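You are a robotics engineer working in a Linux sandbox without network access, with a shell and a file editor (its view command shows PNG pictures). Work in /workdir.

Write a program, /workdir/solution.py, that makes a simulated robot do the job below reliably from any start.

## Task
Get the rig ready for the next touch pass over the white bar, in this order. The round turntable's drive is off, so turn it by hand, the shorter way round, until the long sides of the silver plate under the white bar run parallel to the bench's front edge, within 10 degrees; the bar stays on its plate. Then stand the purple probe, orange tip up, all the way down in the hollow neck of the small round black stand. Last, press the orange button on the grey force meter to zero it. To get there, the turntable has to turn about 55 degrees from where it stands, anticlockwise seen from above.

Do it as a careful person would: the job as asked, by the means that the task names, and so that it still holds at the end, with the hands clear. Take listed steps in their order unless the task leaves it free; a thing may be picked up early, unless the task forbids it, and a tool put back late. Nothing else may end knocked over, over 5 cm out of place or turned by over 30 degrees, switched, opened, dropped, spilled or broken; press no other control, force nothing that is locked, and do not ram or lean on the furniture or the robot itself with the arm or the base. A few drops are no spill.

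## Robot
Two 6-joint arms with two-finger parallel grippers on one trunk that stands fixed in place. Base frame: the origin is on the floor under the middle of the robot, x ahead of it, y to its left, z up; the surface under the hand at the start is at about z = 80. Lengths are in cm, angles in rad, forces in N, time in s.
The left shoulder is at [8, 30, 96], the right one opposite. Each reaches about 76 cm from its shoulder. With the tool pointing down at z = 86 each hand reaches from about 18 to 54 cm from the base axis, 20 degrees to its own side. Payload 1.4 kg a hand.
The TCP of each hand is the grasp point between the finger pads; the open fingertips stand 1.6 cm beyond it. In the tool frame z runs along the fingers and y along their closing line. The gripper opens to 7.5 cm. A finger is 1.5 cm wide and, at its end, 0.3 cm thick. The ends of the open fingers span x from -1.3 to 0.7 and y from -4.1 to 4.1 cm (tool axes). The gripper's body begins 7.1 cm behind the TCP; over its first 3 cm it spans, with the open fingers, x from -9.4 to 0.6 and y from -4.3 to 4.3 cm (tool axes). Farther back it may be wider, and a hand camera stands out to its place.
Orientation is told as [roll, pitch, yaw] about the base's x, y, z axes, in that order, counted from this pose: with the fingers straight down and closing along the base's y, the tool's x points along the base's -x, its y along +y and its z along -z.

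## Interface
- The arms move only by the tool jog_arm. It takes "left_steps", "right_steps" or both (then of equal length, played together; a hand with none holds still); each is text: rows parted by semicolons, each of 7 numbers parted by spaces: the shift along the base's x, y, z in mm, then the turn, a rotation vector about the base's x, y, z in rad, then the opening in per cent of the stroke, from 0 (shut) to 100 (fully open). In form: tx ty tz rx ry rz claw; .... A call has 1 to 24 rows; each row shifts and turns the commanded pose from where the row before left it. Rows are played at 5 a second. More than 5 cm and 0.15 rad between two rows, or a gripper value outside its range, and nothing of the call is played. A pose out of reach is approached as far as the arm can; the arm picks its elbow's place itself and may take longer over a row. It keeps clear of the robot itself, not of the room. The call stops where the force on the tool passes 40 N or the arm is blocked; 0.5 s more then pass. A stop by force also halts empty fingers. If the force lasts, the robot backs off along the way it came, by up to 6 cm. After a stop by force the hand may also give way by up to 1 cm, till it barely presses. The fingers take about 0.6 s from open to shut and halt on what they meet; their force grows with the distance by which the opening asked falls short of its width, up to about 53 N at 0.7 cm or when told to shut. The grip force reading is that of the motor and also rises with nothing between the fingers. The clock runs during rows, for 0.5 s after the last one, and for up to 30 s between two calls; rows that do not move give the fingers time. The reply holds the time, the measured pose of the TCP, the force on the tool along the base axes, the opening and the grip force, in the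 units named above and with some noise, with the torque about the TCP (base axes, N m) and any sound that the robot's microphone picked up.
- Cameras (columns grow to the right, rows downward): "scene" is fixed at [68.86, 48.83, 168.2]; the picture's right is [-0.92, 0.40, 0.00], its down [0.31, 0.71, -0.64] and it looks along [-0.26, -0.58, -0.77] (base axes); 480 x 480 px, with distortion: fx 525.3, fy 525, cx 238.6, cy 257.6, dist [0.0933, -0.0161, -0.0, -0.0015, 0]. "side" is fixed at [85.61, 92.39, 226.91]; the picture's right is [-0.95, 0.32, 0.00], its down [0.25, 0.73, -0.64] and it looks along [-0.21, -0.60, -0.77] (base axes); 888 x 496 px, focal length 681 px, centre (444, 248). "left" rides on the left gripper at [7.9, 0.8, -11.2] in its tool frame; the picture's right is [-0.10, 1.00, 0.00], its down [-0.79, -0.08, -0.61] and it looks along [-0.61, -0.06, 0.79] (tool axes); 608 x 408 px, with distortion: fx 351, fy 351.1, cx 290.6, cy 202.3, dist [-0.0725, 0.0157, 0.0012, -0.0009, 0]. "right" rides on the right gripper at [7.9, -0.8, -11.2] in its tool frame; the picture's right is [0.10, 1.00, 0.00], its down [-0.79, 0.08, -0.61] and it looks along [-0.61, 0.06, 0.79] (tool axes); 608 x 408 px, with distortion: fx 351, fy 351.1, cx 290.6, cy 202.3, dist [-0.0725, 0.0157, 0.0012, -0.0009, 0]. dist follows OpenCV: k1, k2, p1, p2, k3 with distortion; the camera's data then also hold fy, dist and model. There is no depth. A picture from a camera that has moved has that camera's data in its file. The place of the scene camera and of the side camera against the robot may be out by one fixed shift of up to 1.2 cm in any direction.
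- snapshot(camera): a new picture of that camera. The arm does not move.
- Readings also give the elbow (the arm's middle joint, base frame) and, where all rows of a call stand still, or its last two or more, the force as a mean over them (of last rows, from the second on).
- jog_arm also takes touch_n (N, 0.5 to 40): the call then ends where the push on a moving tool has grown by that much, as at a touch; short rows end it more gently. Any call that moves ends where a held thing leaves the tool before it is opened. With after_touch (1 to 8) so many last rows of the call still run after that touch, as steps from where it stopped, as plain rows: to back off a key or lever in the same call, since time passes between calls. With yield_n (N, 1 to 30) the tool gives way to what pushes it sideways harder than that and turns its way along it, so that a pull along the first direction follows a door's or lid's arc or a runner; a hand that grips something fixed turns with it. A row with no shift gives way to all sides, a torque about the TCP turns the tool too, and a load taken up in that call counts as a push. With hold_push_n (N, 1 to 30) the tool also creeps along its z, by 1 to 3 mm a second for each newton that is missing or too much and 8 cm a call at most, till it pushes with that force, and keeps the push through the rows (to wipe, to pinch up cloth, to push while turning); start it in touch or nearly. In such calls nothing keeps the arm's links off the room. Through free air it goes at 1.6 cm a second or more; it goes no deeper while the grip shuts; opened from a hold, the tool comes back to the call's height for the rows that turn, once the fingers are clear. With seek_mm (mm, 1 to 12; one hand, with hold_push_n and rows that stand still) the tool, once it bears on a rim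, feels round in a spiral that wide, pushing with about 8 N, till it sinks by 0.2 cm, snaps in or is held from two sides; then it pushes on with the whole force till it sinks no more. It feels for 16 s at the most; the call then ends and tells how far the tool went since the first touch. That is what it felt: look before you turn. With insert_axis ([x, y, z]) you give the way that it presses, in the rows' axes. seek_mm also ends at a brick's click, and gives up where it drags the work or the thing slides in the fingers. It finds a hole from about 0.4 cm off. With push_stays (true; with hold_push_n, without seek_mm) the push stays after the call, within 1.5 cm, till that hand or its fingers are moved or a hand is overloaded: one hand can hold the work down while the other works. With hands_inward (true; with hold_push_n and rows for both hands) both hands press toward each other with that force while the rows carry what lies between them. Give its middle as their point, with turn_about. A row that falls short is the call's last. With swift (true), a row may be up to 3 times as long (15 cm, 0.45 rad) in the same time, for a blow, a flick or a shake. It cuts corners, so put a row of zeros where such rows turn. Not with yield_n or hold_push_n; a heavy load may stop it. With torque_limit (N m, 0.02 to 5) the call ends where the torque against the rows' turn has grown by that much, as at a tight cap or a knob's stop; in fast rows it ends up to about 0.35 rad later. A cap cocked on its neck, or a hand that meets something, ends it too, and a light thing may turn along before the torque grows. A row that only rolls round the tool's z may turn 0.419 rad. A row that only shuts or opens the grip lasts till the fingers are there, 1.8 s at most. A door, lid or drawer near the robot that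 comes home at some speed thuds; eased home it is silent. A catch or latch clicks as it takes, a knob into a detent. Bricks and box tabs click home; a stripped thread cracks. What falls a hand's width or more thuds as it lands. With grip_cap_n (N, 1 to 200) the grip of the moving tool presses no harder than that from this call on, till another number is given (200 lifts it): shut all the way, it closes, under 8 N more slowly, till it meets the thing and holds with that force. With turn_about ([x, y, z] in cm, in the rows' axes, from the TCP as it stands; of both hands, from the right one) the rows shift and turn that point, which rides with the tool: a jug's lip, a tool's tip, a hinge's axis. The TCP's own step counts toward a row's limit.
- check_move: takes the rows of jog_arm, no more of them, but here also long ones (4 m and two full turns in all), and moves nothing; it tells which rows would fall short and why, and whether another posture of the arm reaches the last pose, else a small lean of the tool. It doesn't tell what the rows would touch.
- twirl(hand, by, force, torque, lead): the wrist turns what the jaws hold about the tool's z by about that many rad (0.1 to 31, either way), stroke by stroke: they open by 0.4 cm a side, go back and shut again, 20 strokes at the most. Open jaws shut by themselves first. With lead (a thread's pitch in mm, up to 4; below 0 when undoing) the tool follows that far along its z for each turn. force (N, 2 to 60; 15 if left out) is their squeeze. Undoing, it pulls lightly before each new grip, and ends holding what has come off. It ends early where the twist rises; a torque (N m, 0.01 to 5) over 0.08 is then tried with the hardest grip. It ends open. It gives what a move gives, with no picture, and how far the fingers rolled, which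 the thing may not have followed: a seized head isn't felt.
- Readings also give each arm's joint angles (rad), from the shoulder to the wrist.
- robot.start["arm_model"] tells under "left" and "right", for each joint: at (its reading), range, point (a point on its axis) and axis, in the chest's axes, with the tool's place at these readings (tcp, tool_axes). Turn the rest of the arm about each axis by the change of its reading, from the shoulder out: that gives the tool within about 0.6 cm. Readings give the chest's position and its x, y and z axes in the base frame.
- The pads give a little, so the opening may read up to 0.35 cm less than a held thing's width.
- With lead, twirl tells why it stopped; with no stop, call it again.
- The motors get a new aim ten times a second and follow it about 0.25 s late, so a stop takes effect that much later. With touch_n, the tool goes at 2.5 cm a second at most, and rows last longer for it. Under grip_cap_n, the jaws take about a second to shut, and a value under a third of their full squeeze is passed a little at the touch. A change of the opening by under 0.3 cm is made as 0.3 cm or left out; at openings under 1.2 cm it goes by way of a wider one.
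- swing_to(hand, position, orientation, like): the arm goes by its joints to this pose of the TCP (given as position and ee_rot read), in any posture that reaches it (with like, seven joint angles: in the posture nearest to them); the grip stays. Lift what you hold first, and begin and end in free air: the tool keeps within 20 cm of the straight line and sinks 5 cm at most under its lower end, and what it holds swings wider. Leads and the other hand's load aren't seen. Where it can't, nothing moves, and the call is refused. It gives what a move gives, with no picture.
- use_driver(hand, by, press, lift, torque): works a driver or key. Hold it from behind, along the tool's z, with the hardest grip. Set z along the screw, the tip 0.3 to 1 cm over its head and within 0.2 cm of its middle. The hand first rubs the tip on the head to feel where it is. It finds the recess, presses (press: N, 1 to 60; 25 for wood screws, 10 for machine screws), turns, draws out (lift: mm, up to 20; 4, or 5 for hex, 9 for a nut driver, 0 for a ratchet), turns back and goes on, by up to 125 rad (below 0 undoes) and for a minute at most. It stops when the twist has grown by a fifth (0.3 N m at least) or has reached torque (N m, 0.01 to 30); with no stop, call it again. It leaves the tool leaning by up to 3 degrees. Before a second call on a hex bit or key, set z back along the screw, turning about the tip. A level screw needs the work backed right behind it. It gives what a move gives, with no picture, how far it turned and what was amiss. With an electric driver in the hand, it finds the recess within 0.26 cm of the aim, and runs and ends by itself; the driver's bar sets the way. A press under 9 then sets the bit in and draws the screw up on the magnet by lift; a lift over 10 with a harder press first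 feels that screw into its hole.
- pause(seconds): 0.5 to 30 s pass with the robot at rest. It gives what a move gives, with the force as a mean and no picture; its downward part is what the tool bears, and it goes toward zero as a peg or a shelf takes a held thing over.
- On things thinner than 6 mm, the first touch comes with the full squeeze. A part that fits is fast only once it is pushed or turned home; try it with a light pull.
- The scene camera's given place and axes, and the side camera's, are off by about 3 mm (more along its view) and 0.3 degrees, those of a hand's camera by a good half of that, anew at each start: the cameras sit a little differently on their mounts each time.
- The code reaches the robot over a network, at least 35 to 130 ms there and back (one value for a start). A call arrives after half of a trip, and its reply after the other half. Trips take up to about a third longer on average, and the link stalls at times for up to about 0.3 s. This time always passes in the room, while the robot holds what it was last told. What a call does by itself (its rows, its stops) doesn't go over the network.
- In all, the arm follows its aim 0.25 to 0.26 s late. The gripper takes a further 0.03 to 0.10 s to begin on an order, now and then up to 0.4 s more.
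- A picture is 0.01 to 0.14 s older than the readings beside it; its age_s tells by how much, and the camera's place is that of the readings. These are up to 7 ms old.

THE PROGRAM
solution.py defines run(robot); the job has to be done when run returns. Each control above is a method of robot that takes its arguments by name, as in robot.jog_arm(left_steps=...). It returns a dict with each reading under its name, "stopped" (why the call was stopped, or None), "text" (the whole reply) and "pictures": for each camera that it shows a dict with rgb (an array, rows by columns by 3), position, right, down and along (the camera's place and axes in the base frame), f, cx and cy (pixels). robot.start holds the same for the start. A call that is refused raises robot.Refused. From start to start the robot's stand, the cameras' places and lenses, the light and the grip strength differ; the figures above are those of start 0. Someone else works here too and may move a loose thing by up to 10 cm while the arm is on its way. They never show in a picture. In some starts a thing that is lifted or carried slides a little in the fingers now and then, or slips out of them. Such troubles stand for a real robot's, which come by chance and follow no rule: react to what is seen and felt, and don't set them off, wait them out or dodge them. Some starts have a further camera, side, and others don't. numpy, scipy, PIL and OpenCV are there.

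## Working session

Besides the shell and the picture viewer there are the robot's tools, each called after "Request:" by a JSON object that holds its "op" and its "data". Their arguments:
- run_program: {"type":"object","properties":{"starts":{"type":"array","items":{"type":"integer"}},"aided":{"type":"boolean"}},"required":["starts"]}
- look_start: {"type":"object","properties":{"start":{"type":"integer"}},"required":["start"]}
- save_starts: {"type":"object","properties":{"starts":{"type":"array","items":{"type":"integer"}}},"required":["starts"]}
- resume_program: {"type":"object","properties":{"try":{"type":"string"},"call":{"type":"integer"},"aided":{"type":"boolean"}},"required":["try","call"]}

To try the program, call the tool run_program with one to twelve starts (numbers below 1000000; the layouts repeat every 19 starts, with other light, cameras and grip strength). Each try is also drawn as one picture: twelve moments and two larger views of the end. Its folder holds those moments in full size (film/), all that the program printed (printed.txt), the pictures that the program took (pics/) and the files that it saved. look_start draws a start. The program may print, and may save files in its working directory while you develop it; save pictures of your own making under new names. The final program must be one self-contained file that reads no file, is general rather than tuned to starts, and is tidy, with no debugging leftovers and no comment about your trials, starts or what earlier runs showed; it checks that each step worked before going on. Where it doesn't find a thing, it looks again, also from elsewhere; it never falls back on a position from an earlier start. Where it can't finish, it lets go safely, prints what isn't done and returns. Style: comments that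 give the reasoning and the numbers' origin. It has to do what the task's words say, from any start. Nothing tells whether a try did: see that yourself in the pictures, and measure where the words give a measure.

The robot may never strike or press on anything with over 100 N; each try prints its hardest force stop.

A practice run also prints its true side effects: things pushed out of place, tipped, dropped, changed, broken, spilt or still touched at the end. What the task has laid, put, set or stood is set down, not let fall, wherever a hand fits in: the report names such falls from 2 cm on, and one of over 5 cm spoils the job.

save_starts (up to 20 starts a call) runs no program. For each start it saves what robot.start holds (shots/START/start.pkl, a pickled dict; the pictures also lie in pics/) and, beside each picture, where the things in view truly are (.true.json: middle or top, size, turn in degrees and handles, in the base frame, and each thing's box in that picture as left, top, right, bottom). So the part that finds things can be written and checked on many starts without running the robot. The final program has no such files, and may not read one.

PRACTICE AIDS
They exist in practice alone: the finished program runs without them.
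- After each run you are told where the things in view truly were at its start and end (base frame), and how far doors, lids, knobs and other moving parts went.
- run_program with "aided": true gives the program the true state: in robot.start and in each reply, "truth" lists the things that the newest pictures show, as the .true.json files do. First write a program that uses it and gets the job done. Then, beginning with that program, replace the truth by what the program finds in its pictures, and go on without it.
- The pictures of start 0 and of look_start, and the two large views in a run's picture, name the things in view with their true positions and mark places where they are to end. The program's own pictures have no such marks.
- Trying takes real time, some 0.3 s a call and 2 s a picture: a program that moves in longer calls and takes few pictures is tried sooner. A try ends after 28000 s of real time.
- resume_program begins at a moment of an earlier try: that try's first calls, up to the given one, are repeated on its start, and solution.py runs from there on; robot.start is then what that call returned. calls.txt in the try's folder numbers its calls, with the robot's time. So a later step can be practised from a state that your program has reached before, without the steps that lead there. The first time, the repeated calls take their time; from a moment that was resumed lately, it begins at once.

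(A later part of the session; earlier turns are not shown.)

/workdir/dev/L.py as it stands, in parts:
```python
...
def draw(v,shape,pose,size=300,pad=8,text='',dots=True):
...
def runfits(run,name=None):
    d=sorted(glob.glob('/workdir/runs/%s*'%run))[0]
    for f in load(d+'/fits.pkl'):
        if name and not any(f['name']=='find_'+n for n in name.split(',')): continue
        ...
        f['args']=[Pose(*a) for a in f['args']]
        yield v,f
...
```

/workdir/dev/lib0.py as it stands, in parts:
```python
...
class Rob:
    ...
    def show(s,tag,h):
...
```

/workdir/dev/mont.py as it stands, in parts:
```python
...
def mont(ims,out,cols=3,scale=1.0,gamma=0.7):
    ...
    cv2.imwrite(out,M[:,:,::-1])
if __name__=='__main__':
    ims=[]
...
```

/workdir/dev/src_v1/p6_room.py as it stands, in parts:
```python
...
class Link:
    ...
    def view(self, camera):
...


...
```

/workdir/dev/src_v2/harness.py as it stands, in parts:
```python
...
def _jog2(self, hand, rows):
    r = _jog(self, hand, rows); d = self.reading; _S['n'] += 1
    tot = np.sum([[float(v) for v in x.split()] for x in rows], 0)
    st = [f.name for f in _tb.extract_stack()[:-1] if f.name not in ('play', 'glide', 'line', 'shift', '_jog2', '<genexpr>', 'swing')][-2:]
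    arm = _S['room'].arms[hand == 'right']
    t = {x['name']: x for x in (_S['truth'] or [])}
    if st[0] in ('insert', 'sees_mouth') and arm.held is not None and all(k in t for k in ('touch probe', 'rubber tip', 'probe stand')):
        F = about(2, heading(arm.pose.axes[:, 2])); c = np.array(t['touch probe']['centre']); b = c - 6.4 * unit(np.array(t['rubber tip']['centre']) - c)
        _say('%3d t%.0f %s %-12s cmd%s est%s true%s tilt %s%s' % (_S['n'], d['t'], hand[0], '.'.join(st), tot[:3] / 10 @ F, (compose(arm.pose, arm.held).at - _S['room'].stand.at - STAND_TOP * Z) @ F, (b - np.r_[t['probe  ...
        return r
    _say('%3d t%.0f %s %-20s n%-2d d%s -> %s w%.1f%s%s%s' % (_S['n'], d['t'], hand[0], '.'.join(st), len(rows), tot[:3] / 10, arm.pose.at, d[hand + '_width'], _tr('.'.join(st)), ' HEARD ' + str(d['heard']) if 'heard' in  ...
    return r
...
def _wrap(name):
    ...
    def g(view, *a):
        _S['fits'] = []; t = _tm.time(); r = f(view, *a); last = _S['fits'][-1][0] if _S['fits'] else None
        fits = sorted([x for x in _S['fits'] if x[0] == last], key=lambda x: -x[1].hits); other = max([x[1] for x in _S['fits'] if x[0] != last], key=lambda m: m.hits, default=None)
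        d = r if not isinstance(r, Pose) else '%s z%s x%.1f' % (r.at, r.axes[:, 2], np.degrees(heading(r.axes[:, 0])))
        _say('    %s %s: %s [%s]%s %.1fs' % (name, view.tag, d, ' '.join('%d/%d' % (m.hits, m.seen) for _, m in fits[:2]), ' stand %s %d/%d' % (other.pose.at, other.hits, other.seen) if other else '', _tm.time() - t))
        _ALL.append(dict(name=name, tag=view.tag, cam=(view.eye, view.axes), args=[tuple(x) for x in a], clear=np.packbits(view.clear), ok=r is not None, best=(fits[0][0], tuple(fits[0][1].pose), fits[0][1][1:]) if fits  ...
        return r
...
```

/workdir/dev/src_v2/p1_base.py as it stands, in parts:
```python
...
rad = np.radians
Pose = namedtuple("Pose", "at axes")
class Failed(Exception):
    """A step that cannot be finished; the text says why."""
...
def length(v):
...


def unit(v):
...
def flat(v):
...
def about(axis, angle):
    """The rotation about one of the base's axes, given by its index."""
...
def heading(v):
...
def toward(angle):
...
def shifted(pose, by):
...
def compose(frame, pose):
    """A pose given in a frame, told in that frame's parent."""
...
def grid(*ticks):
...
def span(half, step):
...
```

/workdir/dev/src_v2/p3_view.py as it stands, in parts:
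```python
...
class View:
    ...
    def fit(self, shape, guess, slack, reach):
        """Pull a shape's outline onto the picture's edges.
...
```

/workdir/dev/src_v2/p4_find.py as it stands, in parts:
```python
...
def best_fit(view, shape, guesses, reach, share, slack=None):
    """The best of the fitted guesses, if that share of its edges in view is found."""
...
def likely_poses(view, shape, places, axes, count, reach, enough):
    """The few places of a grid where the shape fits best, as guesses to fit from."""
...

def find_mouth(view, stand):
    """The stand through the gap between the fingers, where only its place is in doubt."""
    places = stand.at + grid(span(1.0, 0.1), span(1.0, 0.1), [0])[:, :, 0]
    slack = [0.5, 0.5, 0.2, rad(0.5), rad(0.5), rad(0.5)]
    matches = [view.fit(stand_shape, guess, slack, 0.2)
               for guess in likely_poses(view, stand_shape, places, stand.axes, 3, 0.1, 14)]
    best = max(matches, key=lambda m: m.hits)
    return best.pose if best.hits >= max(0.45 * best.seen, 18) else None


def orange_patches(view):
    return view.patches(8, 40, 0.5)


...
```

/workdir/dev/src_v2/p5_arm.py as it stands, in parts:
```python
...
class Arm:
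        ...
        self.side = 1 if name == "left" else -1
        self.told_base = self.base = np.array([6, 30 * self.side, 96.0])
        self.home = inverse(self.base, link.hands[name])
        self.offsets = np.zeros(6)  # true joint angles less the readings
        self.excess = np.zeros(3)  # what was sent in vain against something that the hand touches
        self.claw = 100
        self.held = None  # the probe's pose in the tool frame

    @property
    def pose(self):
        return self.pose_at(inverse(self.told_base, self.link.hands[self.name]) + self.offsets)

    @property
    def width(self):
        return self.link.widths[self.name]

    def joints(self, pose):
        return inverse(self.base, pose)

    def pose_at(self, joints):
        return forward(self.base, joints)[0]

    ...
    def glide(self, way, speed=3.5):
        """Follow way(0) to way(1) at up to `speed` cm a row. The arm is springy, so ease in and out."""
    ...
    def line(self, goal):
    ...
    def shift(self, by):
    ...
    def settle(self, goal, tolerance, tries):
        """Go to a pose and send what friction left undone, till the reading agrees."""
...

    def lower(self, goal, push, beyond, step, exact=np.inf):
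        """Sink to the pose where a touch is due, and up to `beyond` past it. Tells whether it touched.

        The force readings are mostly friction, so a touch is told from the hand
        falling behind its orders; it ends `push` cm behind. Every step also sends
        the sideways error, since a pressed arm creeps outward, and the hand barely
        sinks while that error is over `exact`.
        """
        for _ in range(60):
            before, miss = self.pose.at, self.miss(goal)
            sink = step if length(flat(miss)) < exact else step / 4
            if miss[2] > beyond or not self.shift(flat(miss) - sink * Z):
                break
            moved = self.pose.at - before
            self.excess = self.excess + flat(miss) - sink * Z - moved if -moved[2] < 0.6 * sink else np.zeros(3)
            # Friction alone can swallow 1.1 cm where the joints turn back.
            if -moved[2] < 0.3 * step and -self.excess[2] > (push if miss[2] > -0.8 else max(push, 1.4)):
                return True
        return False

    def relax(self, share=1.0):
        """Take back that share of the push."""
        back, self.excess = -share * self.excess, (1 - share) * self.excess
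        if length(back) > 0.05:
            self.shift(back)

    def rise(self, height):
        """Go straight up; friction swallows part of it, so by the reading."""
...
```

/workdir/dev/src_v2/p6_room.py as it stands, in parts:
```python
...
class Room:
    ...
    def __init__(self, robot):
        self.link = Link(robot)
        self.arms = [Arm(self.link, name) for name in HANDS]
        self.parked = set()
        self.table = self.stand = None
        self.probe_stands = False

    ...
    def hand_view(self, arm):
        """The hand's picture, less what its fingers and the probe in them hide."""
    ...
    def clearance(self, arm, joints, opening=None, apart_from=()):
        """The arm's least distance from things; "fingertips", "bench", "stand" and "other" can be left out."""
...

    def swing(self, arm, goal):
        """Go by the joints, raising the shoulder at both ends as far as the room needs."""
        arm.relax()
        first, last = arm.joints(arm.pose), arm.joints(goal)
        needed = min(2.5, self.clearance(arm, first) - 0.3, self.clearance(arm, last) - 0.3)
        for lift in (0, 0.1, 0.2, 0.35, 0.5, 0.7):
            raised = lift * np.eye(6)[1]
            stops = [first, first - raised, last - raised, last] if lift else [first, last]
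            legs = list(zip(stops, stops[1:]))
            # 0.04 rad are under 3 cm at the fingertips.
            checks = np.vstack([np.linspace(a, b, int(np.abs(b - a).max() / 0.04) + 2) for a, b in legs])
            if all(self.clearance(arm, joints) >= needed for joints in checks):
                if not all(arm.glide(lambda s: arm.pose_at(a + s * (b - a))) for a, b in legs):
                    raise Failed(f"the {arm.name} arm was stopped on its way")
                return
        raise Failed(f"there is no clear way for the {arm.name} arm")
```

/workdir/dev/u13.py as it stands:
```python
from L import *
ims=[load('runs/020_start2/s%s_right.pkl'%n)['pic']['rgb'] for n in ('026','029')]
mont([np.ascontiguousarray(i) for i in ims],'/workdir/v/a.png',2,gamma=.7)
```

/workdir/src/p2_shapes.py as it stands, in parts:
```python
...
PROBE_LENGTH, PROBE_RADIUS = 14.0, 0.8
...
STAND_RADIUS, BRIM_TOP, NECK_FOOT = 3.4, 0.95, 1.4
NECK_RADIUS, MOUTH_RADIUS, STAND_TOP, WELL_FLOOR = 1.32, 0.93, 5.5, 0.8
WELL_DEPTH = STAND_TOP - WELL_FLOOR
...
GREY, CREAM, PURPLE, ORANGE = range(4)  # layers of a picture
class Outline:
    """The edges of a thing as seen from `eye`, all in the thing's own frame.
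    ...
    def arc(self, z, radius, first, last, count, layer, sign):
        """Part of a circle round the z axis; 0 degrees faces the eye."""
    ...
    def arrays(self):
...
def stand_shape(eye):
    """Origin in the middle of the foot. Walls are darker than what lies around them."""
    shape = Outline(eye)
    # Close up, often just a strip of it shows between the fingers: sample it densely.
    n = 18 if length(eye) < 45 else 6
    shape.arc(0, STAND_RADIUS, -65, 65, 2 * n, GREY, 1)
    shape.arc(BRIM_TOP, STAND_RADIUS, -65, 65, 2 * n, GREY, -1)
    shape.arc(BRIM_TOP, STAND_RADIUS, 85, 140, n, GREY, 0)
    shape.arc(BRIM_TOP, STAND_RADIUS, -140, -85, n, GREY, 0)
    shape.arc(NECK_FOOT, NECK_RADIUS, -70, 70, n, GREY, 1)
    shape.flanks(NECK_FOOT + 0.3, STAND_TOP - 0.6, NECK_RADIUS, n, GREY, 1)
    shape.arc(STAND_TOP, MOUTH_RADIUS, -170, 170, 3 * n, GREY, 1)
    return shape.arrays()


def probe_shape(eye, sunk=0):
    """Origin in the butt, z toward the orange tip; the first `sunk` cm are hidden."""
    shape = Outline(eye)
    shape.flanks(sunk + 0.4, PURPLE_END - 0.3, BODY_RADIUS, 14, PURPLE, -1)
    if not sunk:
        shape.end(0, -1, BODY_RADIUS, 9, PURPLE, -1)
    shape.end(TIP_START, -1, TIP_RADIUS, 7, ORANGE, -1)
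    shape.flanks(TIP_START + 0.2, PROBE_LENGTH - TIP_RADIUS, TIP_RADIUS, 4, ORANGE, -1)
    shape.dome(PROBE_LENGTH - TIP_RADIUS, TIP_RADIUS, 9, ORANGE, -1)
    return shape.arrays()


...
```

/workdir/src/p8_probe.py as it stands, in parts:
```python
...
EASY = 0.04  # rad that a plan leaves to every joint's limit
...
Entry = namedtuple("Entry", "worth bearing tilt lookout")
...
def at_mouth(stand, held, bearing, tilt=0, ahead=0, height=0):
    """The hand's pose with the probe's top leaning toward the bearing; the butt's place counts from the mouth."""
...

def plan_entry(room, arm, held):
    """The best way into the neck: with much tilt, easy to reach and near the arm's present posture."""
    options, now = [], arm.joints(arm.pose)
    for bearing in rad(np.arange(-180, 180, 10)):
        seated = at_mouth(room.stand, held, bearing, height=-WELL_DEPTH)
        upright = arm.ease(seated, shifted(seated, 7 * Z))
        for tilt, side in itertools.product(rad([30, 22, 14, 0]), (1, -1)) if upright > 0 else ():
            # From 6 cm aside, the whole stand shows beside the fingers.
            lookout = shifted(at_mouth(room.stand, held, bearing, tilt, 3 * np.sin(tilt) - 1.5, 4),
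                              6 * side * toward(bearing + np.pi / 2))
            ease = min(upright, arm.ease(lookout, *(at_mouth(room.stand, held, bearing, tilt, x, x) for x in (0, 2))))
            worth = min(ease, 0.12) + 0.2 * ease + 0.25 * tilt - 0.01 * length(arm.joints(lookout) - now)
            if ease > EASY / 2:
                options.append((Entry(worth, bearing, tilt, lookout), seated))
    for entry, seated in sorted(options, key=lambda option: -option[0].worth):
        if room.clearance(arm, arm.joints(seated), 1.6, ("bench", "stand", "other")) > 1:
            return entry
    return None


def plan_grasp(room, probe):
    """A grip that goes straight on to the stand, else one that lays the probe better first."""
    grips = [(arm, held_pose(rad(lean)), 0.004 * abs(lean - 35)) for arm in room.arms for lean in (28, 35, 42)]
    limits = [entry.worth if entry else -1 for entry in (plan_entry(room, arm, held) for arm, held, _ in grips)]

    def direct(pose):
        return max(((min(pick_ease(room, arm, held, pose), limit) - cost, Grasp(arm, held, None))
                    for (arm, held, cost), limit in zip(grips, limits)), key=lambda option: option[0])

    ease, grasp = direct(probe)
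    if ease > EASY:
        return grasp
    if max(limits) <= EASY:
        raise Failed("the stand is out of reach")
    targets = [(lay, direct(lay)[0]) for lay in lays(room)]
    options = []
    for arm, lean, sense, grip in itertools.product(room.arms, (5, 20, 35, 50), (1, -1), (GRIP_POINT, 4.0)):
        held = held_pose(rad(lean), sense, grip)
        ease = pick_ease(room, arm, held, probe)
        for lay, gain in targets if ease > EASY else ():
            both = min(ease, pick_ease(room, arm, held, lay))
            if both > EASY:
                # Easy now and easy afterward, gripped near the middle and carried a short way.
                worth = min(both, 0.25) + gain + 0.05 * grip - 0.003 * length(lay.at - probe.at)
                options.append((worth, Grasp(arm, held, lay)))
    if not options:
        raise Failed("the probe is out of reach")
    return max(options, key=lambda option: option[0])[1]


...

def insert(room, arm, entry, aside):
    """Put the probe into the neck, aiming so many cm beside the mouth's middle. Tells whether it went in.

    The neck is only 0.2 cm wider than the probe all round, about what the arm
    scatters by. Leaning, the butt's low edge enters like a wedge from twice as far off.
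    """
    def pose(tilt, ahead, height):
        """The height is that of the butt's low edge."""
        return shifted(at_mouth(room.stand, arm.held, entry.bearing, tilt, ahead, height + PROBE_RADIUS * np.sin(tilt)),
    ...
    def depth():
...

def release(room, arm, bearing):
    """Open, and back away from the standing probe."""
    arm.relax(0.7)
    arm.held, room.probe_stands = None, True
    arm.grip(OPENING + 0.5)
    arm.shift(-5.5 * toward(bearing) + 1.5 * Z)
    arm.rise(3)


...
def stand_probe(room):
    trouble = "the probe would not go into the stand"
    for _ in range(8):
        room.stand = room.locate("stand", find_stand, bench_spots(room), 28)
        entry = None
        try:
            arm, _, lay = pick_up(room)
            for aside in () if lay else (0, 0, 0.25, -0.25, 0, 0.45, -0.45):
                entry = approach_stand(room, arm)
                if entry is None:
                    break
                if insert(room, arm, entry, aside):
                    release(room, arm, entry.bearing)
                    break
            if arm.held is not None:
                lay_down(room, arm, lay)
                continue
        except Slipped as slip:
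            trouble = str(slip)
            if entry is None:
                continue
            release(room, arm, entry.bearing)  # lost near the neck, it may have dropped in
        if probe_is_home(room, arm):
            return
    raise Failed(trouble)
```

View /workdir/v/a.png

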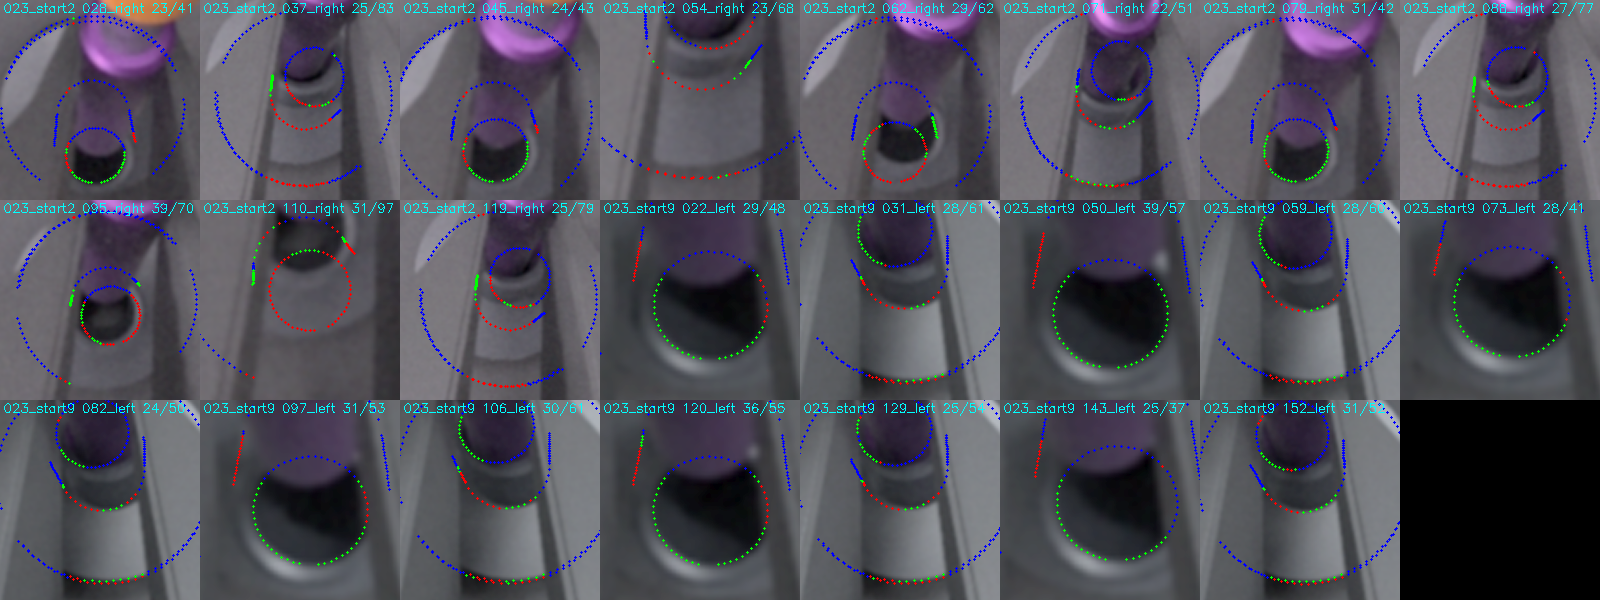

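```bash
cd /workdir/dev; cat u11.py; grep -B1 "find_mouth" ../runs/023_start2/log.txt | head -0; grep -A1 "run.insert           n1[0-9]\|run.insert           n[7-9] " ../runs/023_start2/log.txt | grep butt | cut -c1-140 | awk 'NR%2==0' | head
```

```text
from L import *
def truth(read):
    t={x['name']:x for x in read['truth']}
    if not all(k in t for k in ('touch probe','rubber tip','probe stand')): return None
    c=np.array(t['touch probe']['centre']); d=unit(np.array(t['rubber tip']['centre'])-c)
    return c-6.4*d,d,np.array(t['probe stand']['centre'])
F_=0
def probe2(eye):
    shape = Outline(eye)
    shape.flanks(0.6, PURPLE_END - 0.9, BODY_RADIUS, 14, PURPLE, -1)
    shape.end(F_*(1-length(flat(unit(eye)))), -1, BODY_RADIUS, 9, PURPLE, -1)
    shape.end(TIP_START, -1, TIP_RADIUS, 7, ORANGE, -1)
    shape.flanks(TIP_START + 0.2, PROBE_LENGTH - TIP_RADIUS, TIP_RADIUS, 4, ORANGE, -1)
    shape.dome(PROBE_LENGTH - TIP_RADIUS, TIP_RADIUS, 9, ORANGE, -1)
    return shape.arrays()
D={}
for run in sys.argv[1].split(','):
  for v,f in runfits(run,'held_probe,mouth'):
    if not f['best']: continue
    if f['name']=='find_held_probe': pv,pr,hand=v,Pose(*f['best'][1]),f['args'][0]; continue
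    T=truth(v.read)
    if T and len(D.setdefault(run,[]))<20: D[run].append((pv,pr,hand,v,Pose(*f['best'][1]),T))
def test(name):
  for run,items in D.items():
    rows=[]
    for pv,pr,hand,v,st,T in items:
        m=pv.fit(probe2,pr,[1,1,1,.1,.1,.1],.2); pr=m.pose; F=about(2,heading(hand.axes[:,2]))
        m2=v.fit(stand_shape,st,[0.5, 0.5, 0.2, rad(0.5), rad(0.5), rad(0.5)],.1); st=m2.pose
        est=(pr.at-st.at-STAND_TOP*st.axes[:,2])@F; tr=(T[0]-np.r_[T[2][:2],85.5])@F
        rows.append(np.r_[est-tr,deg((pr.axes[:,2]-T[1])@F)[:2],relative(hand,pr).at[1],m.hits,m2.hits])
    print(name,run,np.mean(rows,0),np.std(rows,0)[:2])
for F_ in (0,.3,.5): test('f%.1f'%F_)
F_=.3
items=[[pv,pr,[1,1,1,.1,.1,.1]] for r in D.values() for pv,pr,*_ in r[:6]]
fit_dims(items,probe2,[('BODY_RADIUS',None),('TIP_RADIUS',None),('TIP_START',None)]); test('dims')
items=[[v,st,[0.5, 0.5, 0.2, rad(0.5), rad(0.5), rad(0.5)]] for r in D.values() for _,_,_,v,st,_ in r[:6]]
fit_dims(items,stand_shape,[('MOUTH_RADIUS',None),('NECK_RADIUS',None),('NECK_FOOT',None)]); test('sdims')
 36 t57 r run.insert           n1  d[ 0.04 -0.22 -0.52] -> [50.05 -5.69 92.16] w1.5 butt [50.  -4.9 84. ] tilt 1 dir 180 st [50.0, -5.0]
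 53 t77 r run.insert           n1  d[ 0.04 -0.28 -0.52] -> [50.1  -5.35 91.55] w1.5 butt [49.9 -4.5 83.4] tilt 0 dir 0 st [50.0, -4.7]
 70 t98 r run.insert           n1  d[ 0.02 -0.27 -0.52] -> [49.94 -5.66 91.21] w1.5 butt [49.8 -4.8 83.2] tilt 1 dir 180 st [50.0, -4.7]
 87 t119 r run.insert           n1  d[ 0.18 -0.21 -0.51] -> [49.86 -5.14 91.31] w1.5 butt [49.8 -4.5 83.1] tilt 1 dir 90 st [49.9, -4.6]
117 t159 r run.insert           n8  d[ 0.42 -2.14 -1.12] -> [49.89 -4.9  91.17] w1.5 butt [49.9 -4.4 83.1] tilt 2 dir 117 st [49.9, -4.4]
```

```bash
cd /workdir/dev; cat > u15.py <<'EOF'
from L import *
def truth(read):
    t={x['name']:x for x in read['truth']}
    if not all(k in t for k in ('touch probe','rubber tip','probe stand')): return None
    c=np.array(t['touch probe']['centre']); d=unit(np.array(t['rubber tip']['centre'])-c)
    return c-6.4*d,d,np.array(t['probe stand']['centre'])
def data(runs):
  D={}
  for run in runs:
    for v,f in runfits(run,'held_probe,mouth'):
      if not f['best']: continue
      if f['name']=='find_held_probe': pr,hand=Pose(*f['best'][1]),f['args'][0]; continue
      T=truth(v.read)
      if T:
        k=(run,'in' if T[0][2]<85.3 else 'hov')
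        if len(D.setdefault(k,[]))<12: D[k].append((v,pr,hand,f['args'][0],T))
  return D
def mouth_shape(eye):
    shape = Outline(eye)
    shape.arc(0, STAND_RADIUS, -65, 65, 36, GREY, 1)
    shape.arc(BRIM_TOP, STAND_RADIUS, -65, 65, 36, GREY, -1)
    shape.arc(BRIM_TOP, STAND_RADIUS, 85, 275, 52, GREY, 0)
    shape.arc(NECK_FOOT, NECK_RADIUS, -70, 70, 18, GREY, 1)
    shape.arc(STAND_TOP, MOUTH_RADIUS, -170, 170, 54, GREY, 1)
    return shape.arrays()
def find2(view, stand, shape, er, zs):
    old=view.clear; view.clear=cv2.erode(old,np.ones((er,er),np.uint8))
    places = stand.at + grid(span(1.0, 0.1), span(1.0, 0.1), span(zs,.3))
    slack = [0.5, 0.5, 0.3, rad(0.5), rad(0.5), rad(0.5)]
    matches = [view.fit(shape, guess, slack, 0.2) for guess in likely_poses(view, shape, places, stand.axes, 3, 0.1, 14)]
    view.clear=old
    return max(matches, key=lambda m: m.hits)
def test(name,fn,D,show=None):
  ims=[]
  print(name)
  for k,items in D.items():
    rows=[];pri=[]
    for v,pr,hand,g,T in items:
        F=about(2,heading(hand.axes[:,2])); m=fn(v,g); st=m.pose
        tr=(T[0]-np.r_[T[2][:2],85.5])@F
        rows.append(np.r_[(pr.at-st.at-STAND_TOP*st.axes[:,2])@F-tr,m.hits,m.hits/max(m.seen,1)]); pri.append((pr.at-g.at-STAND_TOP*Z)@F-tr)
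        if show and len(rows)<=show[1]: ims.append(draw(v,show[0],st,200,text='%s %d/%d'%(v.tag[:14],m.hits,m.seen)))
    r=np.array(rows); print('  ',*k,len(r),'mean',r.mean(0)[:3],'max',np.abs(r).max(0)[:2],'minhits',r.min(0)[3:],'prior',np.mean(pri,0),np.abs(pri).max(0)[:2])
  if show: mont(ims,'/workdir/v/a.png',8,gamma=.7)
if __name__=='__main__':
  D=data(['020_start2','020_start0','020_start9','019_start3','023_start2','023_start9'])
  test('old',lambda v,g:find2(v,g,stand_shape,1,0),D)
  test('new',lambda v,g:find2(v,g,mouth_shape,5,.3),D,(mouth_shape,3))
EOF
python u15.py
```

```text
old
   020_start2 hov 12 mean [-0.14 -0.01 -0.18] max [0.22 0.11] minhits [33.    0.51] prior [-0.15 -0.02 -0.14] [0.4  0.18]
   020_start0 hov 12 mean [-0.18  0.03  0.29] max [0.29 0.15] minhits [42.    0.55] prior [-0.19  0.04  0.25] [0.41 0.16]
   020_start9 hov 12 mean [-0.13 -0.1   0.01] max [0.18 0.42] minhits [30.    0.33] prior [-0.21 -0.03  0.05] [0.63 0.46]
   019_start3 hov 12 mean [-0.12 -0.03  0.11] max [0.31 0.14] minhits [47.    0.59] prior [-0.11  0.03  0.14] [0.41 0.23]
   023_start2 hov 6 mean [0.13 0.09 0.03] max [1.15 0.38] minhits [23.    0.32] prior [-0.1   0.03 -0.04] [0.11 0.19]
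   023_start2 in 5 mean [ 0.78  0.32 -0.3 ] max [1.17 0.42] minhits [23.    0.26] prior [ 0.2   0.05 -0.29] [0.42 0.18]
   023_start9 hov 6 mean [-0.15 -0.04  0.09] max [0.23 0.19] minhits [25.    0.58] prior [-0.22  0.02  0.11] [0.35 0.14]
   023_start9 in 6 mean [ 0.2  -0.23  0.05] max [0.4  0.31] minhits [26.    0.47] prior [ 0.31 -0.02 -0.2 ] [0.56 0.15]
new
   020_start2 hov 12 mean [ 0.06 -0.06 -0.05] max [0.67 0.26] minhits [22.    0.38] prior [-0.15 -0.02 -0.14] [0.4  0.18]
   020_start0 hov 12 mean [-0.19  0.02  0.36] max [0.32 0.14] minhits [32.    0.69] prior [-0.19  0.04  0.25] [0.41 0.16]
   020_start9 hov 12 mean [-0.12 -0.06 -0.05] max [0.21 0.22] minhits [21.    0.62] prior [-0.21 -0.03  0.05] [0.63 0.46]
   019_start3 hov 12 mean [-0.11 -0.01  0.1 ] max [0.27 0.13] minhits [28.    0.67] prior [-0.11  0.03  0.14] [0.41 0.23]
   023_start2 hov 6 mean [-0.2   0.05  0.03] max [0.33 0.2 ] minhits [29.    0.74] prior [-0.1   0.03 -0.04] [0.11 0.19]
   023_start2 in 5 mean [ 0.05 -0.04 -0.14] max [0.23 0.11] minhits [18.    0.55] prior [ 0.2   0.05 -0.29] [0.42 0.18]
   023_start9 hov 6 mean [-0.1  -0.04  0.21] max [0.2  0.19] minhits [27.    0.71] prior [-0.22  0.02  0.11] [0.35 0.14]
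   023_start9 in 6 mean [ 0.17 -0.09 -0.05] max [0.37 0.21] minhits [18.    0.49] prior [ 0.31 -0.02 -0.2 ] [0.56 0.15]
```

View /workdir/v/a.png

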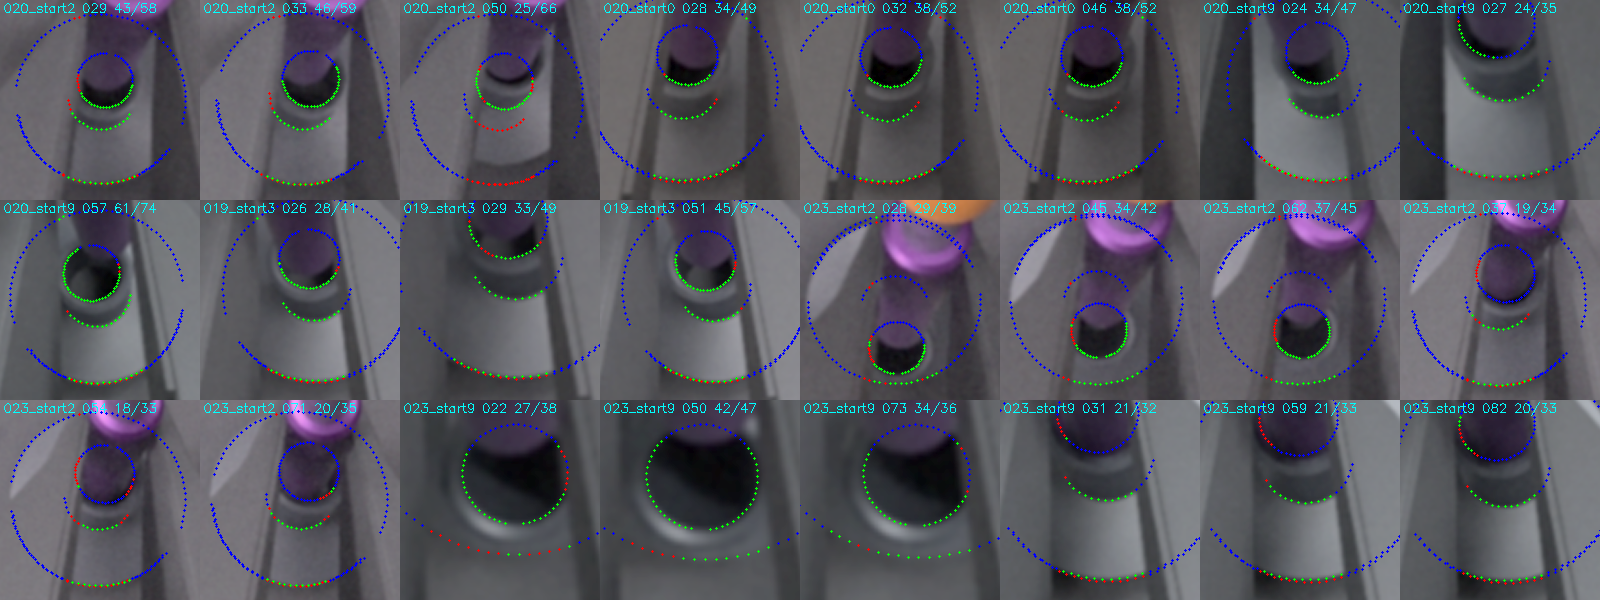

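```bash
cd /workdir/dev; cat > u16.py <<'EOF'
from u15 import *
def neck_shape(eye):
    shape = Outline(eye)
    shape.arc(BRIM_TOP, STAND_RADIUS, -45, 45, 31, GREY, -1)
    shape.arc(NECK_FOOT, NECK_RADIUS, -60, 60, 21, GREY, 1)
    return shape.arrays()
def find3(view, stand):
    places = stand.at + grid(span(0.61, 0.1), span(0.61, 0.1), span(.61,.3))
    slack = [0.2, 0.2, 0.2, rad(0.5), rad(0.5), rad(0.5)]
    matches = [view.fit(neck_shape, guess, slack, 0.1) for guess in likely_poses(view, neck_shape, places, stand.axes, 2, 0.1, 14)]
    return max(matches, key=lambda m: m.hits)
D=data(['020_start2','020_start0','020_start9','019_start3','017_start0','023_start2','023_start9'])
for k,items in D.items():
    if k[0][:3]=='023' and k[1]=='hov': continue
    pos=[];neg=[]
    for v,pr,hand,g,T in items[:6]:
        m=find3(v,g); pos.append('%d/%d'%(m.hits,m.seen))
        ms_=[find3(v,shifted(g,2.1*toward(rad(a)))) for a in range(0,360,45)]; m=max(ms_,key=lambda m:m.hits/max(m.seen,24)); neg.append('%d/%d'%(m.hits,m.seen))
    print(*k,*pos,'| neg',*neg)
EOF
python u16.py
```

```text
020_start2 hov 34/38 33/37 26/36 35/38 36/38 33/37 | neg 9/20 9/17 9/20 10/17 10/16 8/31
020_start0 hov 34/35 31/32 31/32 31/31 30/31 32/33 | neg 16/34 15/33 12/17 12/16 15/33 16/34
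020_start9 hov 31/31 34/35 39/39 33/33 30/32 32/32 | neg 14/32 14/32 38/38 14/33 11/15 9/13
019_start3 hov 35/35 31/31 32/32 32/32 31/31 33/33 | neg 18/36 11/15 17/36 10/16 17/34 11/17
017_start0 hov 33/35 33/34 35/35 33/33 37/37 29/29 | neg 18/37 11/16 20/38 21/37 19/37 16/33
023_start2 in 27/33 26/33 27/34 28/34 27/32 | neg 11/17 12/17 7/16 10/16 8/15
023_start9 in 29/29 29/29 30/30 28/28 28/28 29/30 | neg 10/21 9/19 9/21 12/14 10/21 14/21
```

```bash
cd /workdir; python - <<'EOF'
def sub(p, old, new, count=1):
    s=open(p).read(); assert old in s, (p, old[:60]); open(p,'w').write(s.replace(old,new,count))
def between(p, a, b, new):
    s=open(p).read(); i=s.index(a); j=s.index(b,i) if b else len(s); open(p,'w').write(s[:i]+new+s[j:])
sub('src/p2_shapes.py','''    # Close up, often just a strip of it shows between the fingers: sample it densely.
    n = 18 if length(eye) < 45 else 6
''','''    n = 18 if length(eye) < 45 else 6  # a point every two pixels or so
''')
sub('src/p2_shapes.py','def probe_shape(','''def neck_shape(eye):
    """What shows of the stand between the fingers while the probe fills its mouth."""
    shape = Outline(eye)
    shape.arc(BRIM_TOP, STAND_RADIUS, -45, 45, 31, GREY, -1)
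    shape.arc(NECK_FOOT, NECK_RADIUS, -60, 60, 21, GREY, 1)
    return shape.arrays()


def probe_shape(''')
between('src/p4_find.py','def find_mouth(','def orange_patches(','''def find_neck(view, stand):
    """The stand through the gap between the fingers, within 0.6 cm of where it should be."""
    places = stand.at + grid(span(0.65, 0.1), span(0.65, 0.1), span(0.65, 0.3))
    guesses = likely_poses(view, neck_shape, places, stand.axes, 2, 0.1, 14)
    # A stand that is a neck's width off still matches half of the points.
    return best_fit(view, neck_shape, guesses, 0.1, 0.65, [0.2, 0.2, 0.2, rad(0.5), rad(0.5), rad(0.5)])


''')
between('src/p8_probe.py','def plan_entry(','def plan_grasp(','''def plan_entry(room, arm, held):
    """The best way into the neck: with much tilt, easy to reach and near the arm's present posture."""
    options, now = [], arm.joints(arm.pose)
    for bearing in rad(np.arange(-180, 180, 10)):
        seated = at_mouth(room.stand, held, bearing, height=-WELL_DEPTH)
        upright = arm.ease(seated, shifted(seated, 7 * Z))
        for tilt, side in itertools.product(rad([30, 22, 14, 0]), (1, -1)) if upright > 0 else ():
            # From 6 cm aside the whole stand shows beside the fingers.
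            lookout = shifted(at_mouth(room.stand, held, bearing, tilt, 2 * np.sin(tilt) - 1.5, 4),
                              6 * side * toward(bearing + np.pi / 2))
            ease = min(upright, arm.ease(lookout, *(at_mouth(room.stand, held, bearing, tilt, 0, z) for z in (0, 3))))
            worth = min(ease, 0.1) + 0.2 * ease + 0.3 * tilt - 0.01 * length(arm.joints(lookout) - now)
            if ease > EASY / 2:
                options.append((Entry(worth, bearing, tilt, lookout), seated))
    for entry, seated in sorted(options, key=lambda option: -option[0].worth):
        if room.clearance(arm, arm.joints(seated), 1.6, ("bench", "stand", "other")) > 1:
            return entry
    return None


''')
between('src/p8_probe.py','def insert(','def release(','''def depth(room, arm):
    """How far the held probe's butt is below the stand's mouth."""
    return room.stand.at[2] + STAND_TOP - arm.probe.at[2]


def enter(room, arm, entry, aside):
    """Work the butt into the mouth, aiming so many cm beside its middle. Tells whether it sank.

    The neck is only 0.2 cm wider than the probe all round, about what the arm
    scatters by. Leaning, the butt's low edge enters like a wedge from twice as far off.
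    """
    def pose(tilt, ahead, low_edge):
        middle = at_mouth(room.stand, arm.held, entry.bearing, tilt, ahead, low_edge + PROBE_RADIUS * np.sin(tilt))
        return shifted(middle, aside * toward(entry.bearing + np.pi / 2))

    tilt, back = entry.tilt, -0.9 * np.sin(entry.tilt)  # so far back, the low edge is 0.2 cm past the middle
    arm.settle(pose(tilt, back, 3), 0.5, 2)
    # Each step down takes out the error of the one before; the last presses on the rim with about 3 N.
    for height in (2.1, 1.5, 0.9, 0.4, -0.6):
        arm.shift(arm.miss(pose(tilt, back, height)))
    # Forward till its flank lies on the far rim, then upright, pressing down all the while.
    arm.glide(lambda s: pose(tilt, back + 0.9 * s, -0.4 * s), 0.25)
    arm.glide(lambda s: pose(tilt * (1 - s), -0.3 * s, -s), 0.5)
    return depth(room, arm) > 0.6


def seat(room, arm, bearing):
    """Lower the entered probe to the floor of the neck. Tells whether it got there."""
    # The light stand gives way by some millimetres, so it is now where the butt is.
    room.stand = shifted(room.stand, flat(arm.probe.at - room.stand.at))
    arm.line(at_mouth(room.stand, arm.held, bearing, height=-depth(room, arm) - 0.5))
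    # Beside the neck it would have sunk too. Where the neck can't be made out round it, sinking
    # twice in one place will do, because the stand has been seen in that place in between.
    again = room.sunk_at is not None and length(flat(room.sunk_at - arm.probe.at)) < 1
    room.sunk_at = arm.probe.at
    if not again and find_neck(room.hand_view(arm), room.stand) is None:
        return False
    arm.lower(at_mouth(room.stand, arm.held, bearing, height=-WELL_DEPTH), 1.0, 1.5, 0.7)
    return depth(room, arm) > WELL_DEPTH - 1.5  # stuck higher up, it would fall too far or topple


''')
sub('src/p8_probe.py','''                if insert(room, arm, entry, aside):
                    release(room, arm, entry.bearing)
                    break
''','''                if enter(room, arm, entry, aside) and seat(room, arm, entry.bearing):
                    release(room, arm, entry.bearing)
                    break
                arm.rise(depth(room, arm) + 4)
''')
sub('src/p5_arm.py','''    @property
    def width(self):''','''    @property
    def probe(self):
        return compose(self.pose, self.held)

    @property
    def width(self):''')
sub('src/p6_room.py','''        self.table = self.stand = None
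''','''        self.table = self.stand = self.sunk_at = None
''')
between('src/p5_arm.py','    def lower(','    def relax(','''    def lower(self, goal, push, beyond, step):
        """Sink to the pose where a touch is due, and up to `beyond` past it. Tells whether it touched.

        The force readings are mostly friction, so a touch is told from the hand
        falling behind its orders; it ends `push` cm behind. Every step also sends
        the sideways error, since a pressed arm creeps outward.
        """
        for _ in range(60):
            before, miss = self.pose.at, self.miss(goal)
            order = flat(miss) - step * Z
            if miss[2] > beyond or not self.shift(order):
                break
            moved = self.pose.at - before
            self.excess = self.excess + order - moved if -moved[2] < 0.6 * step else np.zeros(3)
            # Friction alone can swallow 1.1 cm where the joints turn back.
            if -moved[2] < 0.3 * step and -self.excess[2] > (push if miss[2] > -0.8 else max(push, 1.4)):
                return True
        return False

''')
between('src/p6_room.py','    def swing(',None,'''    def swing(self, arm, goal):
        """Go by the joints. A stop means that something is in the way after all, so try again higher up."""
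        for margin in (2.5, 4.5, 6.5):
            arm.relax()
            stops = self.route(arm, goal, margin)
            if all(arm.glide(lambda s: arm.pose_at(a + s * (b - a))) for a, b in zip(stops, stops[1:])):
                return
            arm.rise(3)
        raise Failed(f"the {arm.name} arm was stopped on its way")

    def route(self, arm, goal, margin):
        """Postures to pass, with the shoulder raised at both ends as far as the room needs."""
        first, last = arm.joints(arm.pose), arm.joints(goal)
        needed = min(margin, self.clearance(arm, first) - 0.3, self.clearance(arm, last) - 0.3)
        for lift in (0, 0.1, 0.2, 0.35, 0.5, 0.7):
            raised = lift * np.eye(6)[1]
            stops = [first, first - raised, last - raised, last] if lift else [first, last]
            # 0.04 rad are under 3 cm at the fingertips.
            checks = [np.linspace(a, b, int(np.abs(b - a).max() / 0.04) + 2) for a, b in zip(stops, stops[1:])]
            if all(self.clearance(arm, joints) >= needed for joints in np.vstack(checks)):
                return stops
        raise Failed(f"there is no clear way for the {arm.name} arm")


''')
sub('src/harness.py',"st[0] in ('insert', 'sees_mouth')","('enter' in st or 'seat' in st)")
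EOF
src/mk.sh harness.py
```

```text
1464 ../solution.py
```

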